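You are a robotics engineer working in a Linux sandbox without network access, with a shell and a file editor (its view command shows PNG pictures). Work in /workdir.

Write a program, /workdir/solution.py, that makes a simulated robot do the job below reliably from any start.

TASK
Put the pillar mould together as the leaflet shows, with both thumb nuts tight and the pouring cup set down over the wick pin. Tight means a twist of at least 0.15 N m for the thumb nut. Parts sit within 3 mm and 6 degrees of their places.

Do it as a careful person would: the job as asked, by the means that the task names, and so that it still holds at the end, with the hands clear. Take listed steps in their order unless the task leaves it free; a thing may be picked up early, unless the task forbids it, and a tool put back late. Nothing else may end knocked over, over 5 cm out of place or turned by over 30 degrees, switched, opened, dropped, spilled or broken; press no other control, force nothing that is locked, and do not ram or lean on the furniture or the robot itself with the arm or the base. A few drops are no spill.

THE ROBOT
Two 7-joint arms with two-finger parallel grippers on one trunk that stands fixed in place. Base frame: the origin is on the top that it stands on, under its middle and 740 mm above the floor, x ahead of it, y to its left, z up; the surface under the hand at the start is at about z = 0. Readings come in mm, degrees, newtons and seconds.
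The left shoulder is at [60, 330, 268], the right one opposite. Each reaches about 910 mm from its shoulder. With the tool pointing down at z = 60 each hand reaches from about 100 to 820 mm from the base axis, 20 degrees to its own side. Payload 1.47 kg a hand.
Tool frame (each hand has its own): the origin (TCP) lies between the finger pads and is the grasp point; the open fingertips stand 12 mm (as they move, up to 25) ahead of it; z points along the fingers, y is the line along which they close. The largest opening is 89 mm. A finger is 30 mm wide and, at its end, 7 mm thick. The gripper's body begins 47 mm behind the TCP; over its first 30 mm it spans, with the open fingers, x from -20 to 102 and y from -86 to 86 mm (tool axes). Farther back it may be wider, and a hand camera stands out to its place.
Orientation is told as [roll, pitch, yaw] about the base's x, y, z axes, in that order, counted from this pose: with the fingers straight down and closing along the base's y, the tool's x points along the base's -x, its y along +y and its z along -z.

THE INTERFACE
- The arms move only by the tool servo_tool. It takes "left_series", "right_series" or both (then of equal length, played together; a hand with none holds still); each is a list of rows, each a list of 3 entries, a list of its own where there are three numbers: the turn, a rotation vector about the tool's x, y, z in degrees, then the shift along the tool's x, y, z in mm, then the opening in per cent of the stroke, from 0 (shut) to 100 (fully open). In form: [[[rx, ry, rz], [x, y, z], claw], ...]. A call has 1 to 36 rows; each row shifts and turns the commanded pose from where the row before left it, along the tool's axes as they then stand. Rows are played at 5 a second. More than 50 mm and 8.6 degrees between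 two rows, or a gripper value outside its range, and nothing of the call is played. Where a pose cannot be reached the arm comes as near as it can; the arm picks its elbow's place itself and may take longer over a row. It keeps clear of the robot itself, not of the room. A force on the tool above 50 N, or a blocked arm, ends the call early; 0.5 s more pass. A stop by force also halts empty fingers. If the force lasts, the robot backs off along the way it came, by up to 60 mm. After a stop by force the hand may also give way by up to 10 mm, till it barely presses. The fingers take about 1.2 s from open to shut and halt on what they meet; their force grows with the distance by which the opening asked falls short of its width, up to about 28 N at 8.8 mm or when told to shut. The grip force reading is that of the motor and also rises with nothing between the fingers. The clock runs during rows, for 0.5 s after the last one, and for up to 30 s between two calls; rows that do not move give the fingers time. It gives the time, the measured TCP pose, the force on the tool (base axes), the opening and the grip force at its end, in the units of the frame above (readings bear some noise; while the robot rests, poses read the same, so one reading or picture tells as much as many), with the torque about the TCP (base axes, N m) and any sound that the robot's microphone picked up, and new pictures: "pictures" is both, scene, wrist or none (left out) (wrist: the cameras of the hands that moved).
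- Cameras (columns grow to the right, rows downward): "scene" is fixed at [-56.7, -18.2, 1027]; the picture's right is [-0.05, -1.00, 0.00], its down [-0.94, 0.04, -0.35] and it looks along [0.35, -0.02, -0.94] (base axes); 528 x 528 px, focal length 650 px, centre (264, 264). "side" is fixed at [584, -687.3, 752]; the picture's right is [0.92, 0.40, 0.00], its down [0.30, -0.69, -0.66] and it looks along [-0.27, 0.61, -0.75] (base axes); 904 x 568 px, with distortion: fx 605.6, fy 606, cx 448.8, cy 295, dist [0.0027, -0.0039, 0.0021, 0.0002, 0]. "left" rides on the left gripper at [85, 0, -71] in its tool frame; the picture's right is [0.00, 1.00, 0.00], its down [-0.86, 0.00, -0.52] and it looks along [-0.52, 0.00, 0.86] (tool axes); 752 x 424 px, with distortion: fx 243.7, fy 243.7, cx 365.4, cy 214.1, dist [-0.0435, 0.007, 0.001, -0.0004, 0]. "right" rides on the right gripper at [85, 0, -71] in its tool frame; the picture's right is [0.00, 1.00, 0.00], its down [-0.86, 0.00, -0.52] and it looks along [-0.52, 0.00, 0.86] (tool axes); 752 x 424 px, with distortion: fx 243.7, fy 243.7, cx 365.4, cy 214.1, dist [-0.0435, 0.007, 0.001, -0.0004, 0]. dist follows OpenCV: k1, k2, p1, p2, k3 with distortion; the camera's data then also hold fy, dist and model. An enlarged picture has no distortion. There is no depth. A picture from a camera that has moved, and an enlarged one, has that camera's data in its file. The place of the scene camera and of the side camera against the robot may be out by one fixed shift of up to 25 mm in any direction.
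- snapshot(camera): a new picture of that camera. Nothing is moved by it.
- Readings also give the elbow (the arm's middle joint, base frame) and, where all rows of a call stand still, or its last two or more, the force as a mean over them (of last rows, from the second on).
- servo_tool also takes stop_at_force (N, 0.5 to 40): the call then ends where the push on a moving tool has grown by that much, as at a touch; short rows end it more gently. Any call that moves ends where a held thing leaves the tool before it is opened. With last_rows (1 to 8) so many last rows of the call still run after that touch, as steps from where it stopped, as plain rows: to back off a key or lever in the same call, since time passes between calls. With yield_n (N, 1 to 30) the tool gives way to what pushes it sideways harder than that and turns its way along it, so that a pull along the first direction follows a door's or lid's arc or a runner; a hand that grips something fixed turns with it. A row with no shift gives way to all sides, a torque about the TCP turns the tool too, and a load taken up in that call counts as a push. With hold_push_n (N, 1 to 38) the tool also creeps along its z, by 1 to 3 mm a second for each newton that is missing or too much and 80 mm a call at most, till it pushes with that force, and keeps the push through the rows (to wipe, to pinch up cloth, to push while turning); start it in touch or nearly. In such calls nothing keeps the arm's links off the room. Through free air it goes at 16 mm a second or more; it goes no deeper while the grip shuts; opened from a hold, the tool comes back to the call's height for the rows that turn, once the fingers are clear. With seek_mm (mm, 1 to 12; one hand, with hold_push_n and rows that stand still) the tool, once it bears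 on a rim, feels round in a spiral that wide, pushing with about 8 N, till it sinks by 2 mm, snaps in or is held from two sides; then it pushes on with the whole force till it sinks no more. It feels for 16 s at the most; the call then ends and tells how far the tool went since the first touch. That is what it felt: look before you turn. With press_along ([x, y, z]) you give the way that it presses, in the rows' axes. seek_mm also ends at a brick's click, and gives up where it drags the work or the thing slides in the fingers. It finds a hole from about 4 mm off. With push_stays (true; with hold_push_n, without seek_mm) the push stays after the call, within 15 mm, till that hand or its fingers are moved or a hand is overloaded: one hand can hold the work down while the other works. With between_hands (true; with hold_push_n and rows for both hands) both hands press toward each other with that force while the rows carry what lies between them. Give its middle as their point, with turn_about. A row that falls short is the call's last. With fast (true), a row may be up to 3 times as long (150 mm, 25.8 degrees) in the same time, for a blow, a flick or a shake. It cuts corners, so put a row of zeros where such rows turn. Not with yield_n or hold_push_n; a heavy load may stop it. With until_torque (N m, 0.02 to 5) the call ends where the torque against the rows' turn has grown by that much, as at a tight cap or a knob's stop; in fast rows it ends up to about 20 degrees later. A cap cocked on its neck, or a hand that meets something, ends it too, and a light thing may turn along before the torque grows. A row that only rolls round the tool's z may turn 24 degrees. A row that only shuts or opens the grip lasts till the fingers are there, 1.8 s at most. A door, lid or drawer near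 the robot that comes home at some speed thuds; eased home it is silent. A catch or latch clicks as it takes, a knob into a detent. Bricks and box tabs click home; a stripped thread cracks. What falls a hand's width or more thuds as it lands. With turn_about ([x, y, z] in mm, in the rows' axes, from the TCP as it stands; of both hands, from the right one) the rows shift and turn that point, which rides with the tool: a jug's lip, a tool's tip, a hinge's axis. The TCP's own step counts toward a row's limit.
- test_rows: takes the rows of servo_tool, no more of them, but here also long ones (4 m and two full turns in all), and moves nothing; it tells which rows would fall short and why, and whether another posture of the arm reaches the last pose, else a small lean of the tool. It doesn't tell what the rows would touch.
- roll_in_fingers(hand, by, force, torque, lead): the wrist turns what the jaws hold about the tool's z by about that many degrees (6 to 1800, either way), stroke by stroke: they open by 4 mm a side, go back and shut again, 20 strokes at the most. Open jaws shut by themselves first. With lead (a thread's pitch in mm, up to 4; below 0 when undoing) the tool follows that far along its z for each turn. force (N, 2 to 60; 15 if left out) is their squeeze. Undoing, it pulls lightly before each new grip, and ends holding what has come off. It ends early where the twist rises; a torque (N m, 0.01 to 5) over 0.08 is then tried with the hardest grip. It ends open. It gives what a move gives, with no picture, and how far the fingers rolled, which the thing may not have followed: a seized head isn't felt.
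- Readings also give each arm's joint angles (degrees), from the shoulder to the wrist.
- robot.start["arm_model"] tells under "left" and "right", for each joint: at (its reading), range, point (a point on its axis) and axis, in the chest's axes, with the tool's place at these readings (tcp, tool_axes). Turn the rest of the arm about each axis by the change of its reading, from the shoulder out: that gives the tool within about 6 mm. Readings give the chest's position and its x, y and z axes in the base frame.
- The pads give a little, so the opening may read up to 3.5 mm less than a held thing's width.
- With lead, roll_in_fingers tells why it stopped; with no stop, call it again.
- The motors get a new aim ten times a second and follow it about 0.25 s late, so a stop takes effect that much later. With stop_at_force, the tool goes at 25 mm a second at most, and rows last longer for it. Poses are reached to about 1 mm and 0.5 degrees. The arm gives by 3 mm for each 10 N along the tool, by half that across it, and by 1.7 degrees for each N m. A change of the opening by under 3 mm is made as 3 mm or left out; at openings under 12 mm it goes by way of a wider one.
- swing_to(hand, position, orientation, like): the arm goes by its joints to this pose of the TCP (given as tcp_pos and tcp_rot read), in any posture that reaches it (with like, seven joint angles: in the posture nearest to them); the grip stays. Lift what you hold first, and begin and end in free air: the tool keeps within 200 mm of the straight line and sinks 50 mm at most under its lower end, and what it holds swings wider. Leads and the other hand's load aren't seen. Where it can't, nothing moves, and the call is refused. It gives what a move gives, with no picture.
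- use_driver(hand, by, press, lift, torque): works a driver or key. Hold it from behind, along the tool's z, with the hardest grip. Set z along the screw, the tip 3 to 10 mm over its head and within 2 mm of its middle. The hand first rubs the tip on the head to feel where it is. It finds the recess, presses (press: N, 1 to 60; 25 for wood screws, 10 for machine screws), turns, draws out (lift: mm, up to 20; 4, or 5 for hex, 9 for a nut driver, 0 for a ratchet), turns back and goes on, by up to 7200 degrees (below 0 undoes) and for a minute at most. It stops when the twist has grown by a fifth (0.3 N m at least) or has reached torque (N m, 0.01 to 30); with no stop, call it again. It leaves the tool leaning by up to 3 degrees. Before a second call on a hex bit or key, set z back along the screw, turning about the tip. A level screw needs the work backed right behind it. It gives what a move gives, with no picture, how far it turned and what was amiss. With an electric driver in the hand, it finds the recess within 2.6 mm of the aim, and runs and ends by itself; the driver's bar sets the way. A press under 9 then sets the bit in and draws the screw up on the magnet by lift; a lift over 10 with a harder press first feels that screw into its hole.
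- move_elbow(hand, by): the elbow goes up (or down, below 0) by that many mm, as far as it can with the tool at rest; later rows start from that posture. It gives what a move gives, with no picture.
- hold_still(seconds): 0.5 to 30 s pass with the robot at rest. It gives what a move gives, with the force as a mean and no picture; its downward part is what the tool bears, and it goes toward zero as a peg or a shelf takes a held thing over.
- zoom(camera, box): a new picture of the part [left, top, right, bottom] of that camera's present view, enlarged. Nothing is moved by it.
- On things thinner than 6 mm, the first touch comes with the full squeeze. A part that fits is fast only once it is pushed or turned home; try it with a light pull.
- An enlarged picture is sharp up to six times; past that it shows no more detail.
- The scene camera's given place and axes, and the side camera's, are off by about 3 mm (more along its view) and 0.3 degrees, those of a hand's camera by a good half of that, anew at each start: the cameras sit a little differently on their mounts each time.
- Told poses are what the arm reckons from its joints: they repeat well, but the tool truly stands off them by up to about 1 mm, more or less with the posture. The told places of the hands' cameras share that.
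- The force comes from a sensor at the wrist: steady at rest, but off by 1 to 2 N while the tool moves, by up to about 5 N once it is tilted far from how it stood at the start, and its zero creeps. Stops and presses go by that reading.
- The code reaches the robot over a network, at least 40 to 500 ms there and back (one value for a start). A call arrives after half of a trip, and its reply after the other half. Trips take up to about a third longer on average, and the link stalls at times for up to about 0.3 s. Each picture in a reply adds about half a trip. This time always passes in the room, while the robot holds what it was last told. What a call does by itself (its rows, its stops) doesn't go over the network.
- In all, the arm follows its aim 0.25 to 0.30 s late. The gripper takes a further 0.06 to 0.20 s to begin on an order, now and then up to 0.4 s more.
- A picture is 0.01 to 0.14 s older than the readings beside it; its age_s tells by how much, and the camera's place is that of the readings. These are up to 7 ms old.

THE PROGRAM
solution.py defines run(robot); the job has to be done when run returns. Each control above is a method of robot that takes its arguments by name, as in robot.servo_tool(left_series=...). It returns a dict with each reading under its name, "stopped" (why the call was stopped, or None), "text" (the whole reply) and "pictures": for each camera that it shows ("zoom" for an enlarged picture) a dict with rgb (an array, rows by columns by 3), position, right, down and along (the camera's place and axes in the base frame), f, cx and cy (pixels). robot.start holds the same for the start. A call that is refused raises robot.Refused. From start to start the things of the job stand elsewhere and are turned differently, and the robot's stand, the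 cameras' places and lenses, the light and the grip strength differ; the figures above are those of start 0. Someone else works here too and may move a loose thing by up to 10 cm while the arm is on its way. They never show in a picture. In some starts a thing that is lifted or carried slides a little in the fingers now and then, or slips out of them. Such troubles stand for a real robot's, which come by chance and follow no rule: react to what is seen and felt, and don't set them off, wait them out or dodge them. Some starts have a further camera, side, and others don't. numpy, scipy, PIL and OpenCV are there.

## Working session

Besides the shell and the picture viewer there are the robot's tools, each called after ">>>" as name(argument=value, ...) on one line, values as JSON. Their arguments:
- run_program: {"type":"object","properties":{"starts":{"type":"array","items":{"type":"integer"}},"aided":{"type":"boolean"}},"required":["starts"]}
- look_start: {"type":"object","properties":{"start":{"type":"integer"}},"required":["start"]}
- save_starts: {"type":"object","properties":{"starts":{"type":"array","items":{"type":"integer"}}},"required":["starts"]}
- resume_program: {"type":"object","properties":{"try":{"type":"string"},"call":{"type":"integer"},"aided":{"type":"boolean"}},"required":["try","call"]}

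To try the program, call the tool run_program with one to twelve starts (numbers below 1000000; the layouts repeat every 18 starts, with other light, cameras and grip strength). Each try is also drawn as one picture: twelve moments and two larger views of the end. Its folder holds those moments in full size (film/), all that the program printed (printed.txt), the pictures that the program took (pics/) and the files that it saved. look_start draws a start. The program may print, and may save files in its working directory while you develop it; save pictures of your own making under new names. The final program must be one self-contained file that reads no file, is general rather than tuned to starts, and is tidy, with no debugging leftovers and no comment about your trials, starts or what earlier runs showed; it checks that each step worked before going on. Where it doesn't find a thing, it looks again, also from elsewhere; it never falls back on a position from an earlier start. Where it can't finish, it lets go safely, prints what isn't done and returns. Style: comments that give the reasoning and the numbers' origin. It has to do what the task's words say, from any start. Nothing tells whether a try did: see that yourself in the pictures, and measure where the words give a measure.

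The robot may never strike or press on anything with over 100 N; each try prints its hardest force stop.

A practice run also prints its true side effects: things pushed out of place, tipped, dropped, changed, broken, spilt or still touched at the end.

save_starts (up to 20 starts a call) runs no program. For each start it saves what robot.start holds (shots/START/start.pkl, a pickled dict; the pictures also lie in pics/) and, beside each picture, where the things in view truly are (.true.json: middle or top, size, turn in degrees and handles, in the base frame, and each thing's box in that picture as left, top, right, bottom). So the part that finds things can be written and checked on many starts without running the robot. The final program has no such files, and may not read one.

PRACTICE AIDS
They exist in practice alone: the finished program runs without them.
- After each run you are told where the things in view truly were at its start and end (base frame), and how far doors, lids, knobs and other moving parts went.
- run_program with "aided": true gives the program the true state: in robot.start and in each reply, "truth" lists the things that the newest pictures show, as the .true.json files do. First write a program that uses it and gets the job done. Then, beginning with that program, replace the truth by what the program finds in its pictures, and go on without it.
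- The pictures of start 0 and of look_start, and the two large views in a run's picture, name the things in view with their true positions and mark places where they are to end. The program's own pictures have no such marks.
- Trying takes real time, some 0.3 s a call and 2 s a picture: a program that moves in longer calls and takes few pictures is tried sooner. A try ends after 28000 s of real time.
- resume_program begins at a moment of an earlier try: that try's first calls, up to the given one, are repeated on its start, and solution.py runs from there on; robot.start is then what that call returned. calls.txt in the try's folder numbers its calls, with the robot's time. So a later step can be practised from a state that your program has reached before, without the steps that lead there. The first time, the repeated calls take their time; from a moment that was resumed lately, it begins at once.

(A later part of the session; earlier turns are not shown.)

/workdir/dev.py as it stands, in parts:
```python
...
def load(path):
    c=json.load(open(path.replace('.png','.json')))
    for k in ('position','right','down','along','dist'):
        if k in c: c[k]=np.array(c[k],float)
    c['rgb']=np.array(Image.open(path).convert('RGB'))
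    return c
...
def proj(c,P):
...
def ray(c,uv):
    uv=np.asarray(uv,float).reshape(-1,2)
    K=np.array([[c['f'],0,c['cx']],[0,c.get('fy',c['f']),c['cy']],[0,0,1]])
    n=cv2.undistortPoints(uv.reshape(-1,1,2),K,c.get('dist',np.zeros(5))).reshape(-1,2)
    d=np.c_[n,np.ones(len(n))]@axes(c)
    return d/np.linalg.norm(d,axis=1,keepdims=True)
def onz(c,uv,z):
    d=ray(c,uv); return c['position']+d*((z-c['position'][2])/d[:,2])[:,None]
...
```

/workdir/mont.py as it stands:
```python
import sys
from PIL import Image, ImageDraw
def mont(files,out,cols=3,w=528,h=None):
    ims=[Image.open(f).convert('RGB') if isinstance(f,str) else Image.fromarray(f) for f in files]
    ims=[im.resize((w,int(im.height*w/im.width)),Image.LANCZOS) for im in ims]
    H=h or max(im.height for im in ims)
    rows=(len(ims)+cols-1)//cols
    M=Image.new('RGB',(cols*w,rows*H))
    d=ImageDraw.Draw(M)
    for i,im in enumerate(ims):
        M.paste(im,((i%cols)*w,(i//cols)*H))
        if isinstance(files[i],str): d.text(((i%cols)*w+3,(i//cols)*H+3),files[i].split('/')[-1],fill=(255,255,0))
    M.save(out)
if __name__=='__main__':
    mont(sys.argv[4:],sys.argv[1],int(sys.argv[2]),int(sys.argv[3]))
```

View /workdir/v/a.png

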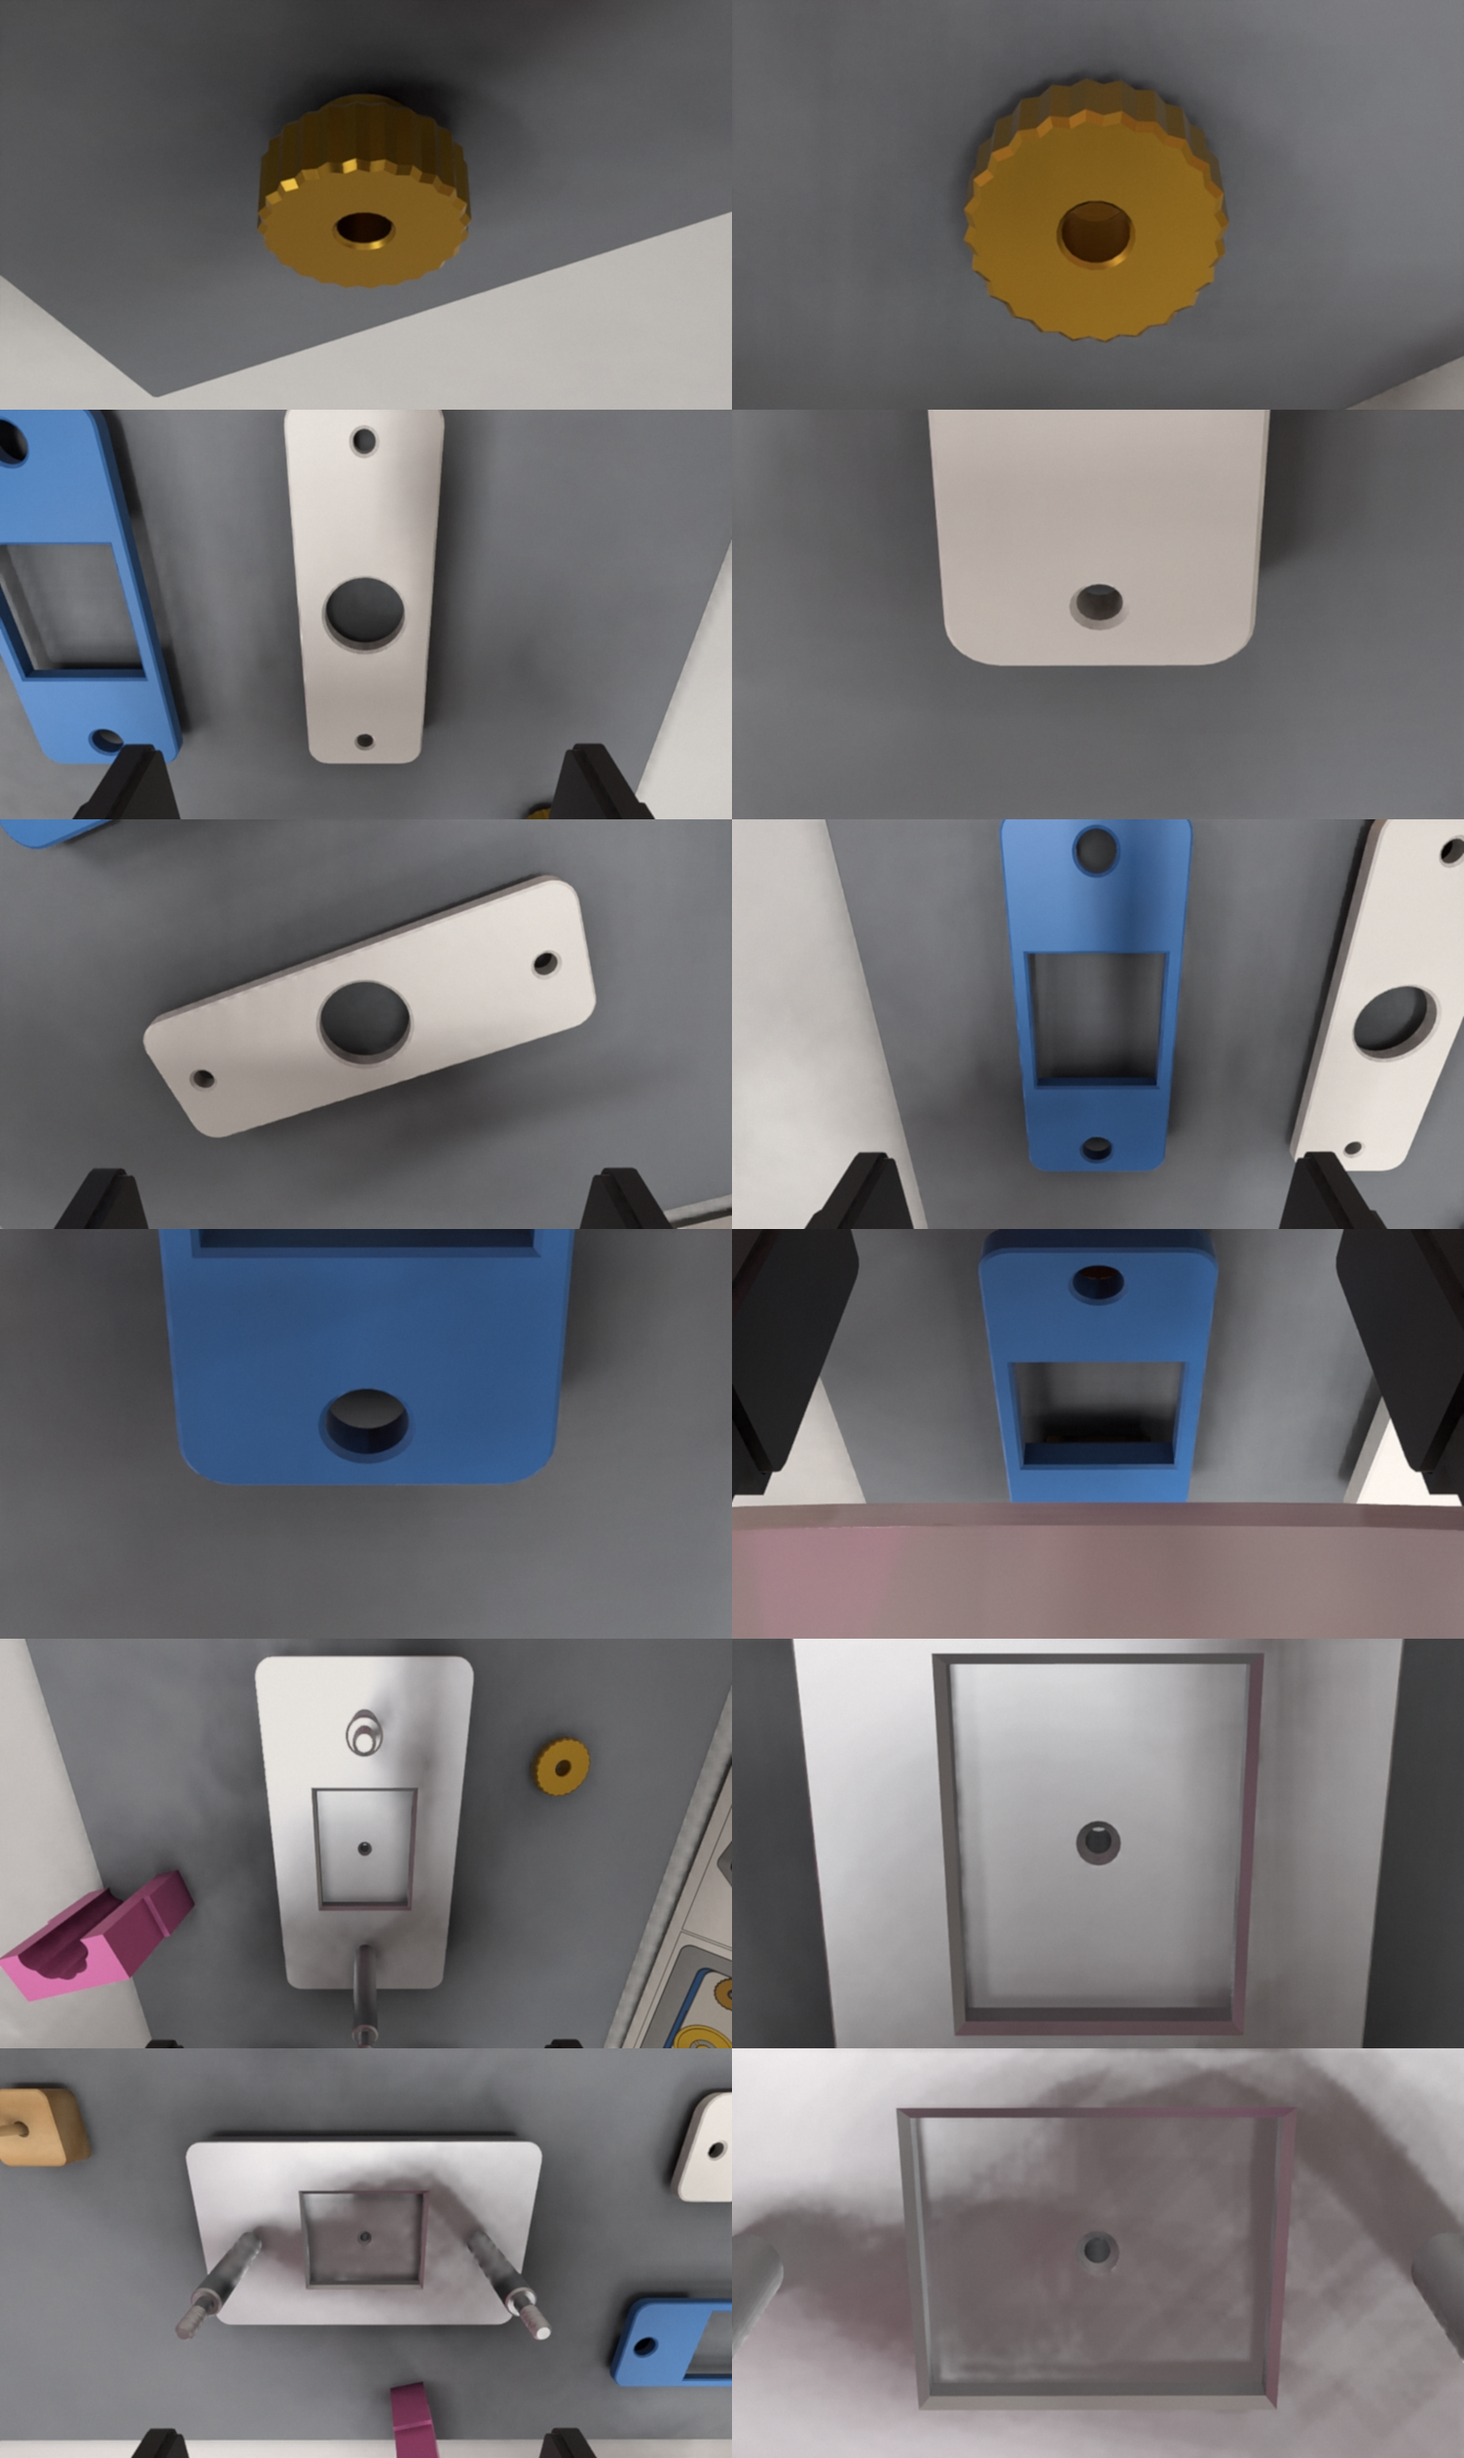

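View /workdir/v/b.png

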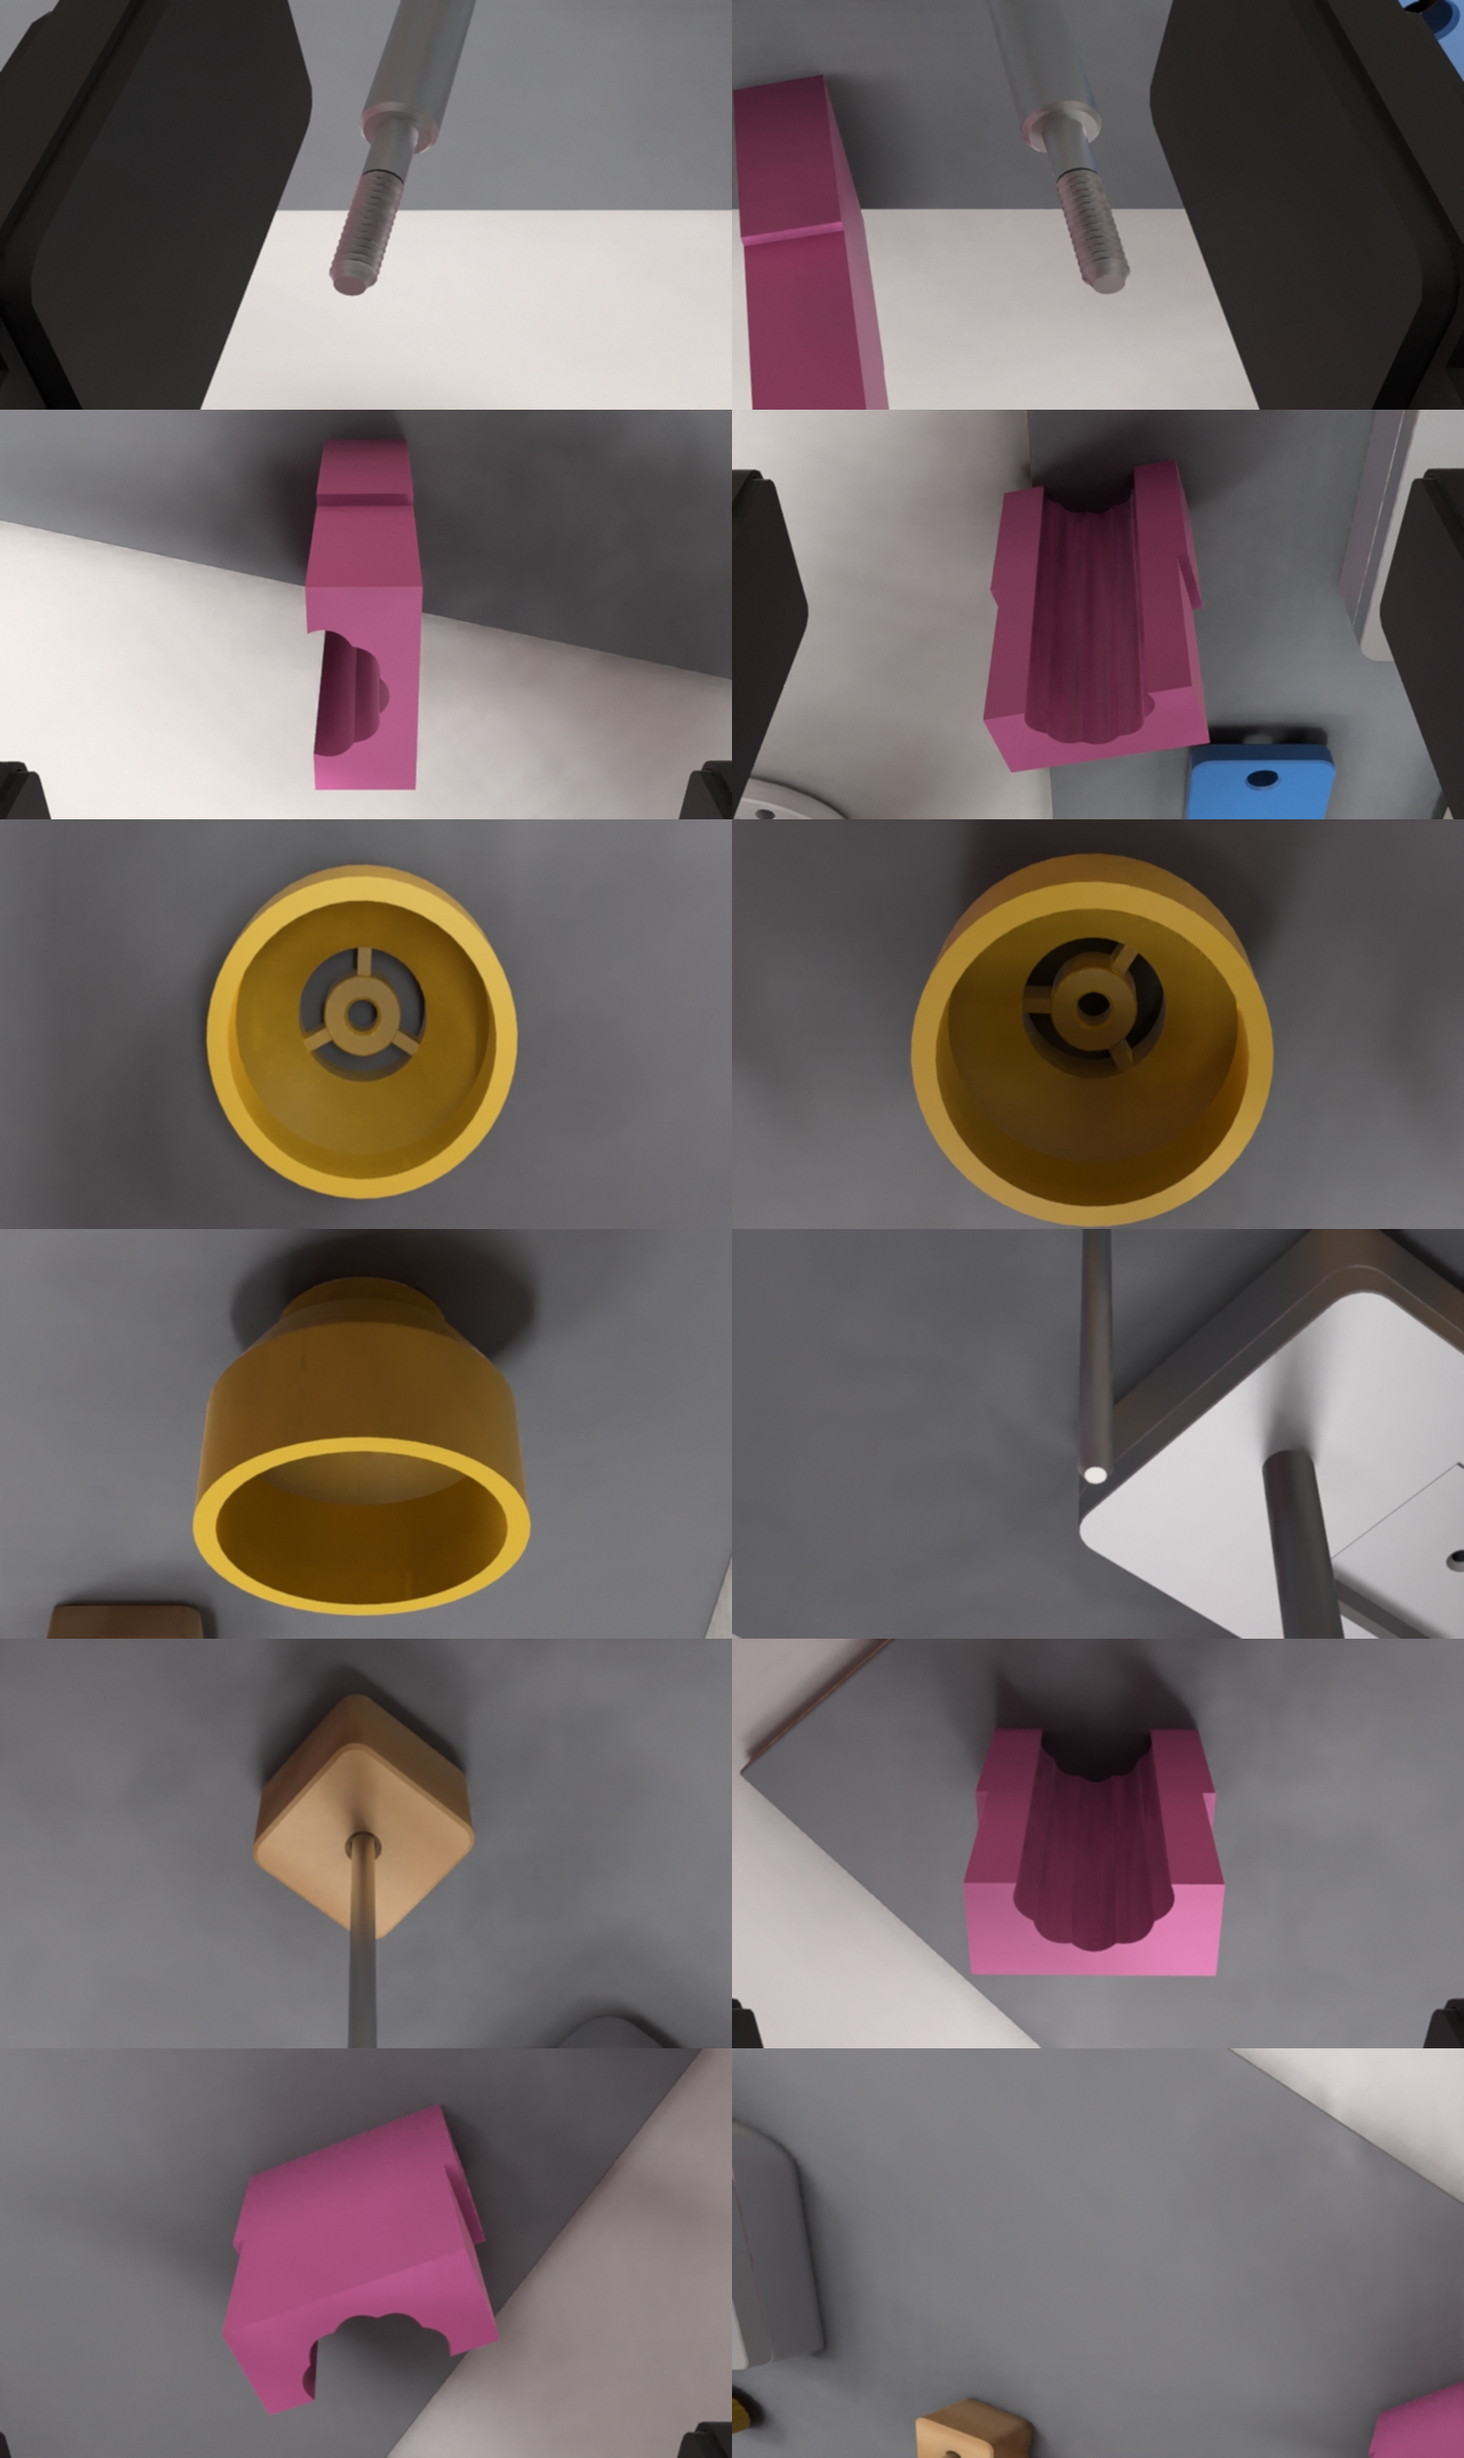

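```bash
cd /workdir
cat > meas.py <<'EOF'
import numpy as np, cv2, pickle
from scipy.spatial.transform import Rotation as Rot
from scipy.optimize import least_squares
from scipy.ndimage import map_coordinates, gaussian_filter
from dev import *
from mont import mont
P=pickle.load(open('runs/004_start0/pics.pkl','rb'))
def cam(i,he):
    tag,h,p,R,c=P[i]; c=dict(c)
    c['position']=c['position']+R@he[:3]
    M=R@Rot.from_rotvec(he[3:],degrees=True).as_matrix()@R.T
    for k in('right','down','along'): c[k]=M@c[k]
    return c
def seg(a,b,n=14):
    a=np.array(a,float);b=np.array(b,float);t=np.linspace(.08,.92,n)[:,None]
    return a+t*(b-a),np.tile((b-a)/np.linalg.norm(b-a),(n,1))
def circ(x,y,z,r,a0=0,a1=360,n=24):
    a=np.radians(a0+(np.arange(n)+.5)/n*(a1-a0))
    return np.c_[x+r*np.cos(a),y+r*np.sin(a),np.full(n,z)],np.c_[-np.sin(a),np.cos(a),0*a]
def limb(eye,x,y,r0,z0,r1,z1,n=10):
    d=eye[:2]-[x,y];D=np.linalg.norm(d);re=r0+(r1-r0)*(eye[2]-z0)/(z1-z0)
    out=[]
    for s in(1,-1):
        a=np.arctan2(d[1],d[0])+s*np.arccos(np.clip(re/D,-1,1))
        out.append(seg([x+r0*np.cos(a),y+r0*np.sin(a),z0],[x+r1*np.cos(a),y+r1*np.sin(a),z1],n))
    return out
G={}
def fit(model,par,views,fixed=(),he=None,reaches=(6,4,3,2,2),out='v/a.png',cols=2,w=752):
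    names=[k for k in par if k not in fixed]
    par=dict(par)
    def geo(v):
        q=dict(par); q.update(zip(names,v))
        h=he if he is not None else np.array([q['h%d'%i] for i in range(6)])
        res=[]
        for i in views:
            c=cam(i,h); E=model(q,i,c['position']); X=np.vstack([e[0] for e in E]);T=np.vstack([e[1] for e in E])
            res.append((c,X,T))
        return res
    v=np.array([par[k] for k in names],float); v0=v.copy()
    for reach in reaches:
        obs=[]
        for i,(c,X,T) in zip(views,geo(v)):
            if i not in G: G[i]=gaussian_filter(np.sqrt(c['rgb'].astype(float)+10),(.8,.8,0))
            u=proj(c,X);t=proj(c,X+.1*T)-u;t/=np.linalg.norm(t,axis=1,keepdims=True)+1e-9;n=t[:,::-1]*[1,-1]
            s=np.arange(-reach-1,reach+1.01,.25)
            pr=0
            for k in(-2,-1,0,1,2):
                w_=u[:,None]+s[None,:,None]*n[:,None]+k*t[:,None]
                pr=pr+np.stack([map_coordinates(G[i][...,ch],[w_[...,1]-.5,w_[...,0]-.5],order=3,prefilter=False,mode='nearest') for ch in range(3)],-1)/5
            g=np.linalg.norm(pr[:,4:]-pr[:,:-4],axis=2); ss=s[2:-2]
            pk=np.zeros_like(g);pk[:,1:-1]=g[:,1:-1]*((g[:,1:-1]>=g[:,2:])&(g[:,1:-1]>=g[:,:-2]))
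            j=(np.sqrt(pk)*np.exp(-.5*(ss/reach*1.3)**2)).argmax(1); st=pk[np.arange(len(j)),j]
            ok=(st>.12)&(u>3).all(1)&(u[:,0]<748)&(u[:,1]<417)
            obs.append((u+ss[j][:,None]*n,n,ok))
        def res(v):
            return np.concatenate([(((proj(c,X)-m)*n).sum(1))[ok] for (c,X,T),(m,n,ok) in zip(geo(v),obs)]+[(v-v0)*.2])
        r=least_squares(res,v,loss='cauchy',f_scale=max(.4,reach/4),diff_step=None,x_scale=1.)
        v=r.x
    par.update(zip(names,v))
    print('med res',np.median(abs(r.fun)).round(2),{k:round(float(x),2) for k,x in par.items()})
    ims=[]
    for (c,X,T),(m,n,ok) in zip(geo(v),obs):
        im=c['rgb'].copy(); u=proj(c,X)-.5
        for a,o in zip(u,ok): cv2.circle(im,(int(a[0]*8),int(a[1]*8)),7,(0,255,0) if o else (255,0,0),-1,cv2.LINE_AA,3)
        ims.append(im)
    mont(ims,out,cols,w)
    return par
def tri(obs,he=np.zeros(6)):
    A=0;b=0
    for i,uv in obs:
        c=cam(i,he);d=ray(c,uv)[0];M=np.eye(3)-np.outer(d,d);A=A+M;b=b+M@c['position']
    return np.linalg.solve(A,b).round(1)
EOF
python3 -c "
from meas import *
k=1504/1484
def u(x,y): return [(x*k)%752,(y*k)%421]
print('hole',tri([(16,u(1113,1869)),(19,u(1113,2285))]))
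print('pocket corner',tri([(16,u(945,1677)),(19,u(931,2444))]))
print('base corner',tri([(15,u(259,1700)),(18,u(219,2340))]))
print('tip+',tri([(21,u(357,289)),(18,u(187,2366))]))
print('tip-',tri([(22,u(1123,287)),(18,u(550,2366))]),tri([(22,u(1123,287)),(15,u(370,2085))]))
for i,p in [(21,u(357,289)),(22,u(1123,287))]: print(onz(P[i][4],p,130))
for z in (100,102,104): print(z,onz(P[21][4],u(405,131),z),onz(P[22][4],u(1076,131),z))
for z in (110,112,114): print(z,onz(P[21][4],u(389,186),z))
print(P[16][4]['cx'],P[16][4]['cy'],P[15][4]['position'],P[14][4]['position'])
"
```

```text
hole [362.5 -69.5  25.9]
pocket corner [338.5 -39.4  34.5]
base corner [322.7   5.9  32.5]
tip+ [361.8 -13.2 125.8]
tip- [ 361.7 -125.   125.7] [384.8 -53.6 160.8]
[[367.95034239 -15.3921406  130.        ]]
[[ 368.01895978 -122.78853894  130.        ]]
100 [[359.2423521  -12.10502876 100.        ]] [[ 359.01339207 -126.02408241  100.        ]]
102 [[361.66798461 -12.98501304 102.        ]] [[ 361.44066853 -125.16417275  102.        ]]
104 [[364.09361712 -13.86499732 104.        ]] [[ 363.86794498 -124.3042631   104.        ]]
110 [[360.50239835 -12.70691427 110.        ]]
112 [[363.10781773 -13.64972793 112.        ]]
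114 [[365.71323711 -14.59254159 114.        ]]
381.2 598.9 [362.2  -5.  251. ] [362.4  -5.1 251. ]
```

```bash
cd /workdir; cat > m1.py <<'EOF'
from meas import *
def rect(x,y,z,a,b,trim=0,n=12,sides='abcd'):
    S=dict(a=seg([x-a,y-b+trim,z],[x-a,y+b-trim,z],n),b=seg([x+a,y-b+trim,z],[x+a,y+b-trim,z],n),c=seg([x-a+trim,y-b,z],[x+a-trim,y-b,z],n),d=seg([x-a+trim,y+b,z],[x+a-trim,y+b,z],n))
    return [S[k] for k in sides]
def model(q,i,eye):
    E=[]
    x,y=q['bx'],q['by']
    if i in(15,16,18,19):
        E+=rect(x,y,q['top'],q['pa'],q['pb'])
        E+=rect(x,y,q['top']-q['pch'],q['ia'],q['ib'],sides='abc' if i<17 else 'acd')
        E+=[circ(x,y,q['floor'],q['hr'])]
        if i in(15,18): E+=rect(x,y,q['top']-.3,q['ba'],q['bb'],8)
    if i in(18,21,22):
        for s in(1,-1):
            if i==21 and s<0 or i==22 and s>0: continue
            ys=y+s*q['sy']
            E+=[circ(x,ys,q['tip'],q['tr'],n=12)]+limb(eye,x,ys,q['sr'],75,q['sr'],98)+limb(eye,x,ys,q['nr'],106,q['nr'],122)
            if i>20: E+=[circ(x,ys,q['sh'],q['shr'],-100,100,12),circ(x,ys,q['th'],q['nr'],-70,70,8)]
    if i in(5,6,8):
        x,y=q['plx'],q['ply']
        E+=[circ(x,y+s*q['ply2'],25,q['plr']) for s in(1,-1)]+[circ(x,y+s*q['ply2'],25-q['plc'],q['plr']-q['plc']) for s in(1,-1)]+[circ(x,y,25,q['plR'],n=40),circ(x,y,25-q['plc'],q['plR']-q['plc'],n=40)]
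        E+=rect(x,y,25-q['ple'],23,68,8)
    if i in(10,11,13):
        x,y=q['cx'],q['cy']
        E+=[circ(x,y+s*q['cy2'],25,q['cr']) for s in(1,-1)]+[circ(x,y+s*q['cy2'],25-q['cc'],q['cr']-q['cc']) for s in(1,-1)]
        E+=rect(x,y,25,q['wa'],q['wb'])+rect(x,y,25-q['cc'],q['wa']-q['cc'],q['wb']-q['cc'],sides='abc')+rect(x,y,25-q['ple'],28,68,8,sides='ab' if i==13 else 'abc')
    return E
par=dict(h0=0,h1=0,h2=0,h3=0,h4=0,h5=0,bx=362.7,by=-69.6,top=33,pa=24.4,pb=30.4,pch=2,ia=22.4,ib=28.4,floor=26,hr=3.5,ba=45,bb=80,sy=56,tip=126,tr=2,sr=5,nr=3,sh=103,shr=4.2,th=112,
 plx=403,ply=-289.6,ply2=56,plr=4.3,plc=1,plR=15,ple=.8,cx=298,cy=-289.6,cy2=56,cr=6.5,cc=1,wa=23.5,wb=26.5)
p=fit(model,par,[5,6,8,10,11,13,15,16,18,19,21,22],reaches=(10,8,6,4,3,2,2),cols=3,w=520)
pickle.dump(p,open('m1.pkl','wb'))
EOF
time python3 m1.py
```

```text
med res 0.25 {'h0': 0.41, 'h1': 0.98, 'h2': -5.19, 'h3': 0.03, 'h4': 0.23, 'h5': 0.08, 'bx': 362.98, 'by': -69.73, 'top': 34.84, 'pa': 24.6, 'pb': 30.55, 'pch': 0.01, 'ia': 21.99, 'ib': 27.96, 'floor': 26.67, 'hr': 3.62, 'ba': 45.19, 'bb': 80.4, 'sy': 56.04, 'tip': 130.78, 'tr': 1.95, 'sr': 5.45, 'nr': 2.89, 'sh': 107.6, 'shr': 4.66, 'th': 115.73, 'plx': 403.07, 'ply': -289.38, 'ply2': 55.88, 'plr': 3.27, 'plc': -0.0, 'plR': 13.91, 'ple': -0.14, 'cx': 298.26, 'cy': -289.53, 'cy2': 55.93, 'cr': 6.07, 'cc': 0.0, 'wa': 22.51, 'wb': 27.29}
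real	0m13.533s
user	0m22.446s
sys	0m0.172s
```

View /workdir/v/a.png

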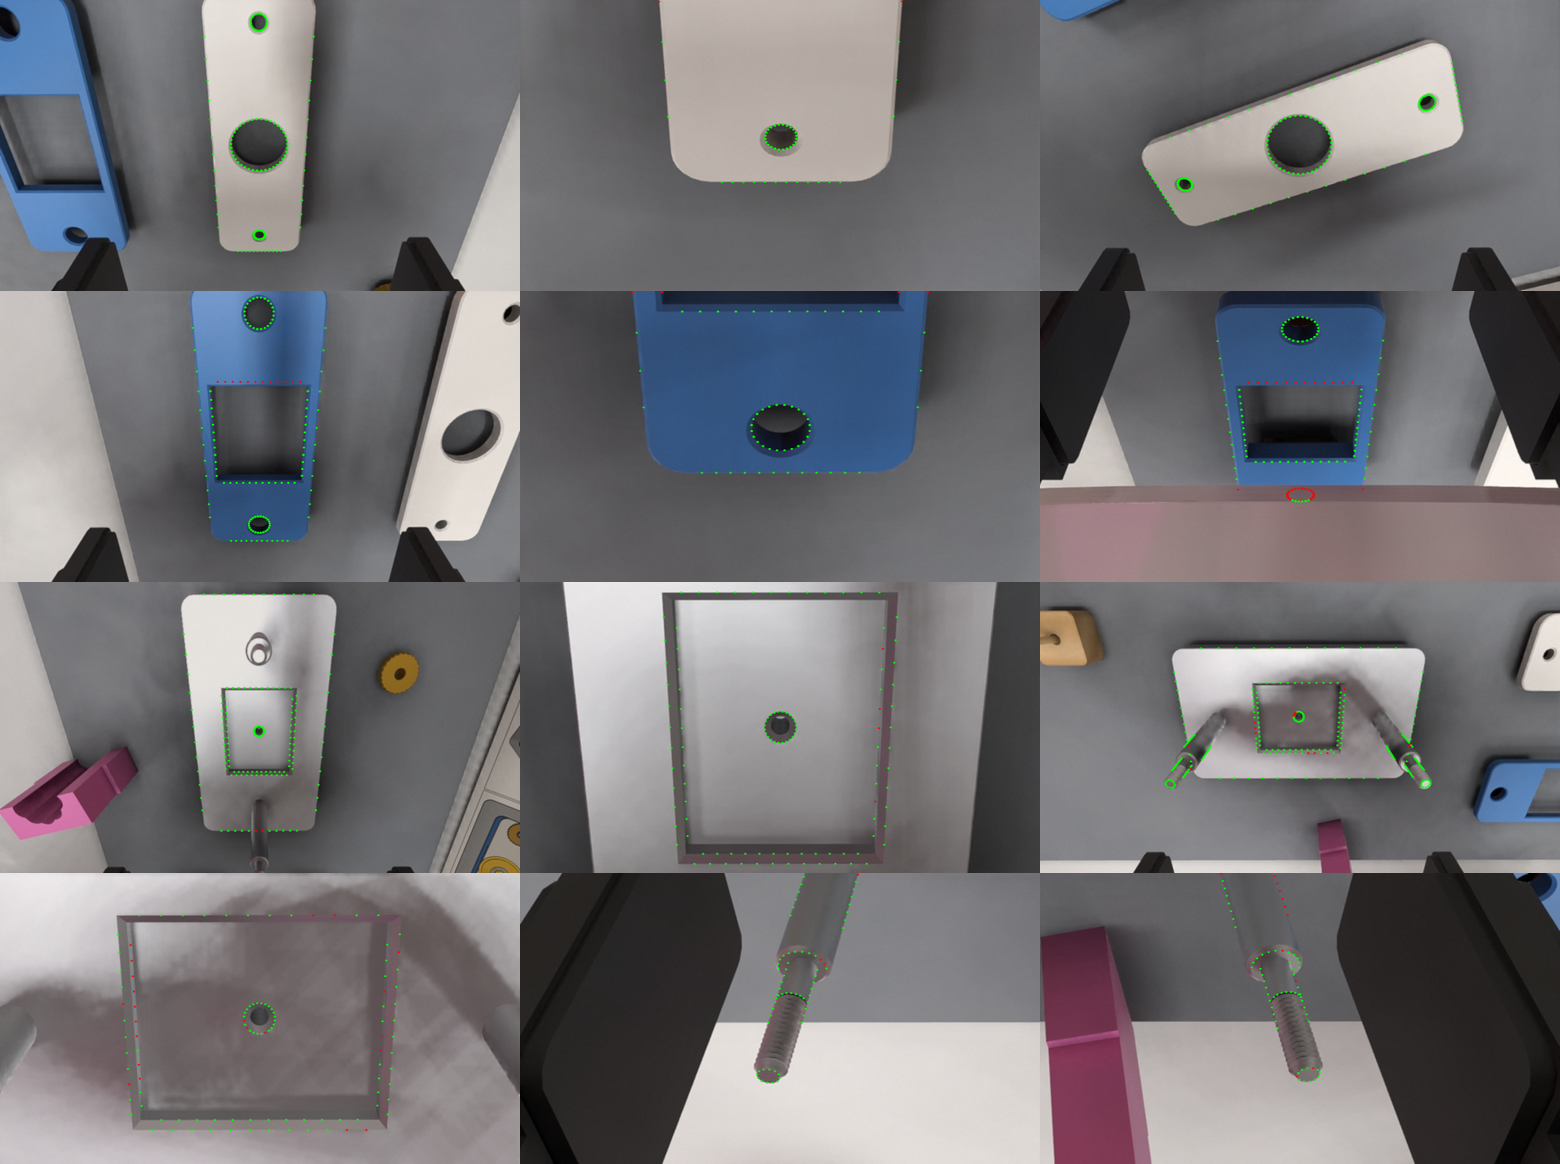

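```bash
cd /workdir; cat > m2.py <<'EOF'
from meas import *
import m1f
from m1f import rect
p=pickle.load(open('m1.pkl','rb'))
p.update(h2=-4.4,top=34,floor=26,tip=130,sh=106.8,th=115,plc=.8,cc=1,ple=.6,plr=4.1,plR=14.7,cr=7,wa=23.4,wb=26.5,pch=2,ia=22.5,ib=28.5)
p=fit(m1f.model,p,[5,6,8,10,11,13,15,16,18,19,21,22],fixed=('tip',),reaches=(2,2,1.5,1.5),cols=3,w=520)
he=np.array([p['h%d'%i] for i in range(6)]); print(he)
def half(q,i,eye):
    R=Rot.from_euler('z',q['yaw'],degrees=True).as_matrix(); o=np.array([q['x'],q['y'],9])
    a,b,s,t,H=q['a'],q['b'],q['s'],q['t'],q['H']; c=q['c']
    E=[seg([-b,t,H],[b,t,H])]
    for k in(1,-1):
        E+=[seg([k*b,0,H],[k*b,t,H]),seg([k*b,0,H],[k*c,0,H],6),seg([k*b,0,H],[k*b,0,s+8])]
        if i!=24 or k<0: E+=[seg([k*a,0,0],[k*a,0,s])]
        if i!=24: E+=[seg([k*a,0,0],[k*c,0,0],6),seg([k*c,0,0],[k*c,0,H]),seg([k*a,0,s],[k*b,0,s],3)]
    if i==24:
        E=[E[0]]+[seg([k*b,0,H],[k*b,t,H]) for k in(1,-1)]+[seg([k*b,0,H],[k*c,0,H],6) for k in(1,-1)]+[seg([-b,y,H],[-b,y,s+8]) for y in(0,t)]+[seg([-a,y,0],[-a,y,s]) for y in(0,t)]+[seg([-a,0,z],[-a,t,z]) for z in(0,s)]+[seg([-b,0,q['s2']],[-b,t,q['s2']])]
    th=np.radians(np.linspace(3,177,60)); f=lambda th:(c+q['lobe']*abs(np.sin(5*th)))[:,None]*np.c_[np.cos(th),np.sin(th),0*th]+[0,0,H]
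    T=f(th+1e-4)-f(th); E+=[(f(th),T/np.linalg.norm(T,axis=1,keepdims=True))]
    return [(X@R.T+o,T@R.T) for X,T in E]
R=Rot.from_euler('z',-166,degrees=True).as_matrix(); o=np.array([234,-104,0])-R@[0,11,0]
fit(half,dict(x=o[0],y=o[1],yaw=-166,a=28,b=25,s=40,s2=40,t=22,H=80,c=14.9,lobe=1.5),[24,26],he=he,reaches=(10,8,5,3,2,2),out='v/b.png')
def nut(q,i,eye):
    x,y=q['x'],q['y']
    E=[circ(x,y,23,q['r2']),circ(x,y,23-q['c'],q['r2']-q['c']),circ(x,y,23-q['e'],q['R'],n=57),circ(x,y,9+q['h'],q['R'],90,210,23)]
    if i==1: E+=[circ(x,y,9,q['rc'],120,180,10)]
    return E
fit(nut,dict(x=491,y=-408,r2=3.9,c=.6,e=.6,R=12.7,h=4,rc=8),[1,3],he=he,reaches=(12,8,5,3,2,2),out='v/c.png')
def cup(q,i,eye):
    x,y=q['x'],q['y']; a={28:270,30:60,32:90}[i]
    E=[circ(x,y,40,23,n=40),circ(x,y,40,q['ri'],n=40),circ(x,y,9+q['h'],23,a-35,a+35,12)]
    if i<32: E+=[circ(x,y,9+q['hz'],q['hr']),circ(x,y,9+q['hz']-.5,q['hh']),circ(x,y,9+q['tz'],q['tr'])]
    else: E+=[circ(x,y,9,q['sr'],a-40,a+40,12),circ(x,y,9+q['sz'],q['sr2'],a-40,a+40,12)]+limb(eye,x,y,23,28,23,39)+limb(eye,x,y,q['sr2'],9+q['sz'],23,9+q['h'])
    return E
fit(cup,dict(h0=0,h1=0,h2=0,h3=0,h4=0,h5=0,x=461,y=184,ri=20,h=15,hz=8,hr=6,hh=2.5,tz=6,tr=10.5,sr=13,sz=5,sr2=13.5),[28,30,32],reaches=(14,12,8,5,3,2,2),out='v/d.png')
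mont(['v/b.png','v/c.png','v/d.png'],'v/a.png',1,1300,h=None)
from PIL import Image
ims=[Image.open(f'v/{k}.png') for k in 'bcd']
Image.fromarray(np.vstack([np.array(i) for i in ims])).resize((1128,1263),Image.LANCZOS).save('v/a.png')
EOF
sed '/^par=dict/,$d' m1.py > m1f.py; time python3 m2.py
```

```text
med res 0.25 {'h0': 1.37, 'h1': 1.04, 'h2': -3.93, 'h3': 0.04, 'h4': -0.06, 'h5': 0.1, 'bx': 362.99, 'by': -69.75, 'top': 34.49, 'pa': 24.55, 'pb': 30.49, 'pch': 1.85, 'ia': 22.73, 'ib': 28.68, 'floor': 26.39, 'hr': 3.62, 'ba': 45.1, 'bb': 80.19, 'sy': 56.18, 'tip': 130.0, 'tr': 1.97, 'sr': 5.46, 'nr': 2.93, 'sh': 106.87, 'shr': 4.67, 'th': 115.01, 'plx': 403.05, 'ply': -289.39, 'ply2': 56.04, 'plr': 4.35, 'plc': 1.06, 'plR': 15.0, 'ple': 0.66, 'cx': 298.24, 'cy': -289.62, 'cy2': 56.14, 'cr': 7.09, 'cc': 1.05, 'wa': 23.68, 'wb': 26.58}
[ 1.37076145  1.044046   -3.93354214  0.04070444 -0.05794485  0.10131193]
med res 0.23 {'x': 231.6, 'y': -92.91, 'yaw': -165.8, 'a': 27.99, 'b': 25.03, 's': 39.96, 's2': 40.01, 't': 22.14, 'H': 79.99, 'c': 14.7, 'lobe': 1.4}
med res 0.62 {'x': 490.86, 'y': -407.07, 'r2': 3.41, 'c': -0.0, 'e': 0.4, 'R': 12.63, 'h': 5.92, 'rc': 6.58}
med res 0.24 {'h0': -0.81, 'h1': 0.67, 'h2': -0.1, 'h3': -0.01, 'h4': -0.03, 'h5': -0.08, 'x': 460.08, 'y': 182.83, 'ri': 19.9, 'h': 14.83, 'hz': 8.28, 'hr': 6.14, 'hh': 2.46, 'tz': 8.25, 'tr': 10.4, 'sr': 12.71, 'sz': 6.91, 'sr2': 17.08}
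real	0m15.112s
user	0m22.578s
sys	0m0.212s
```

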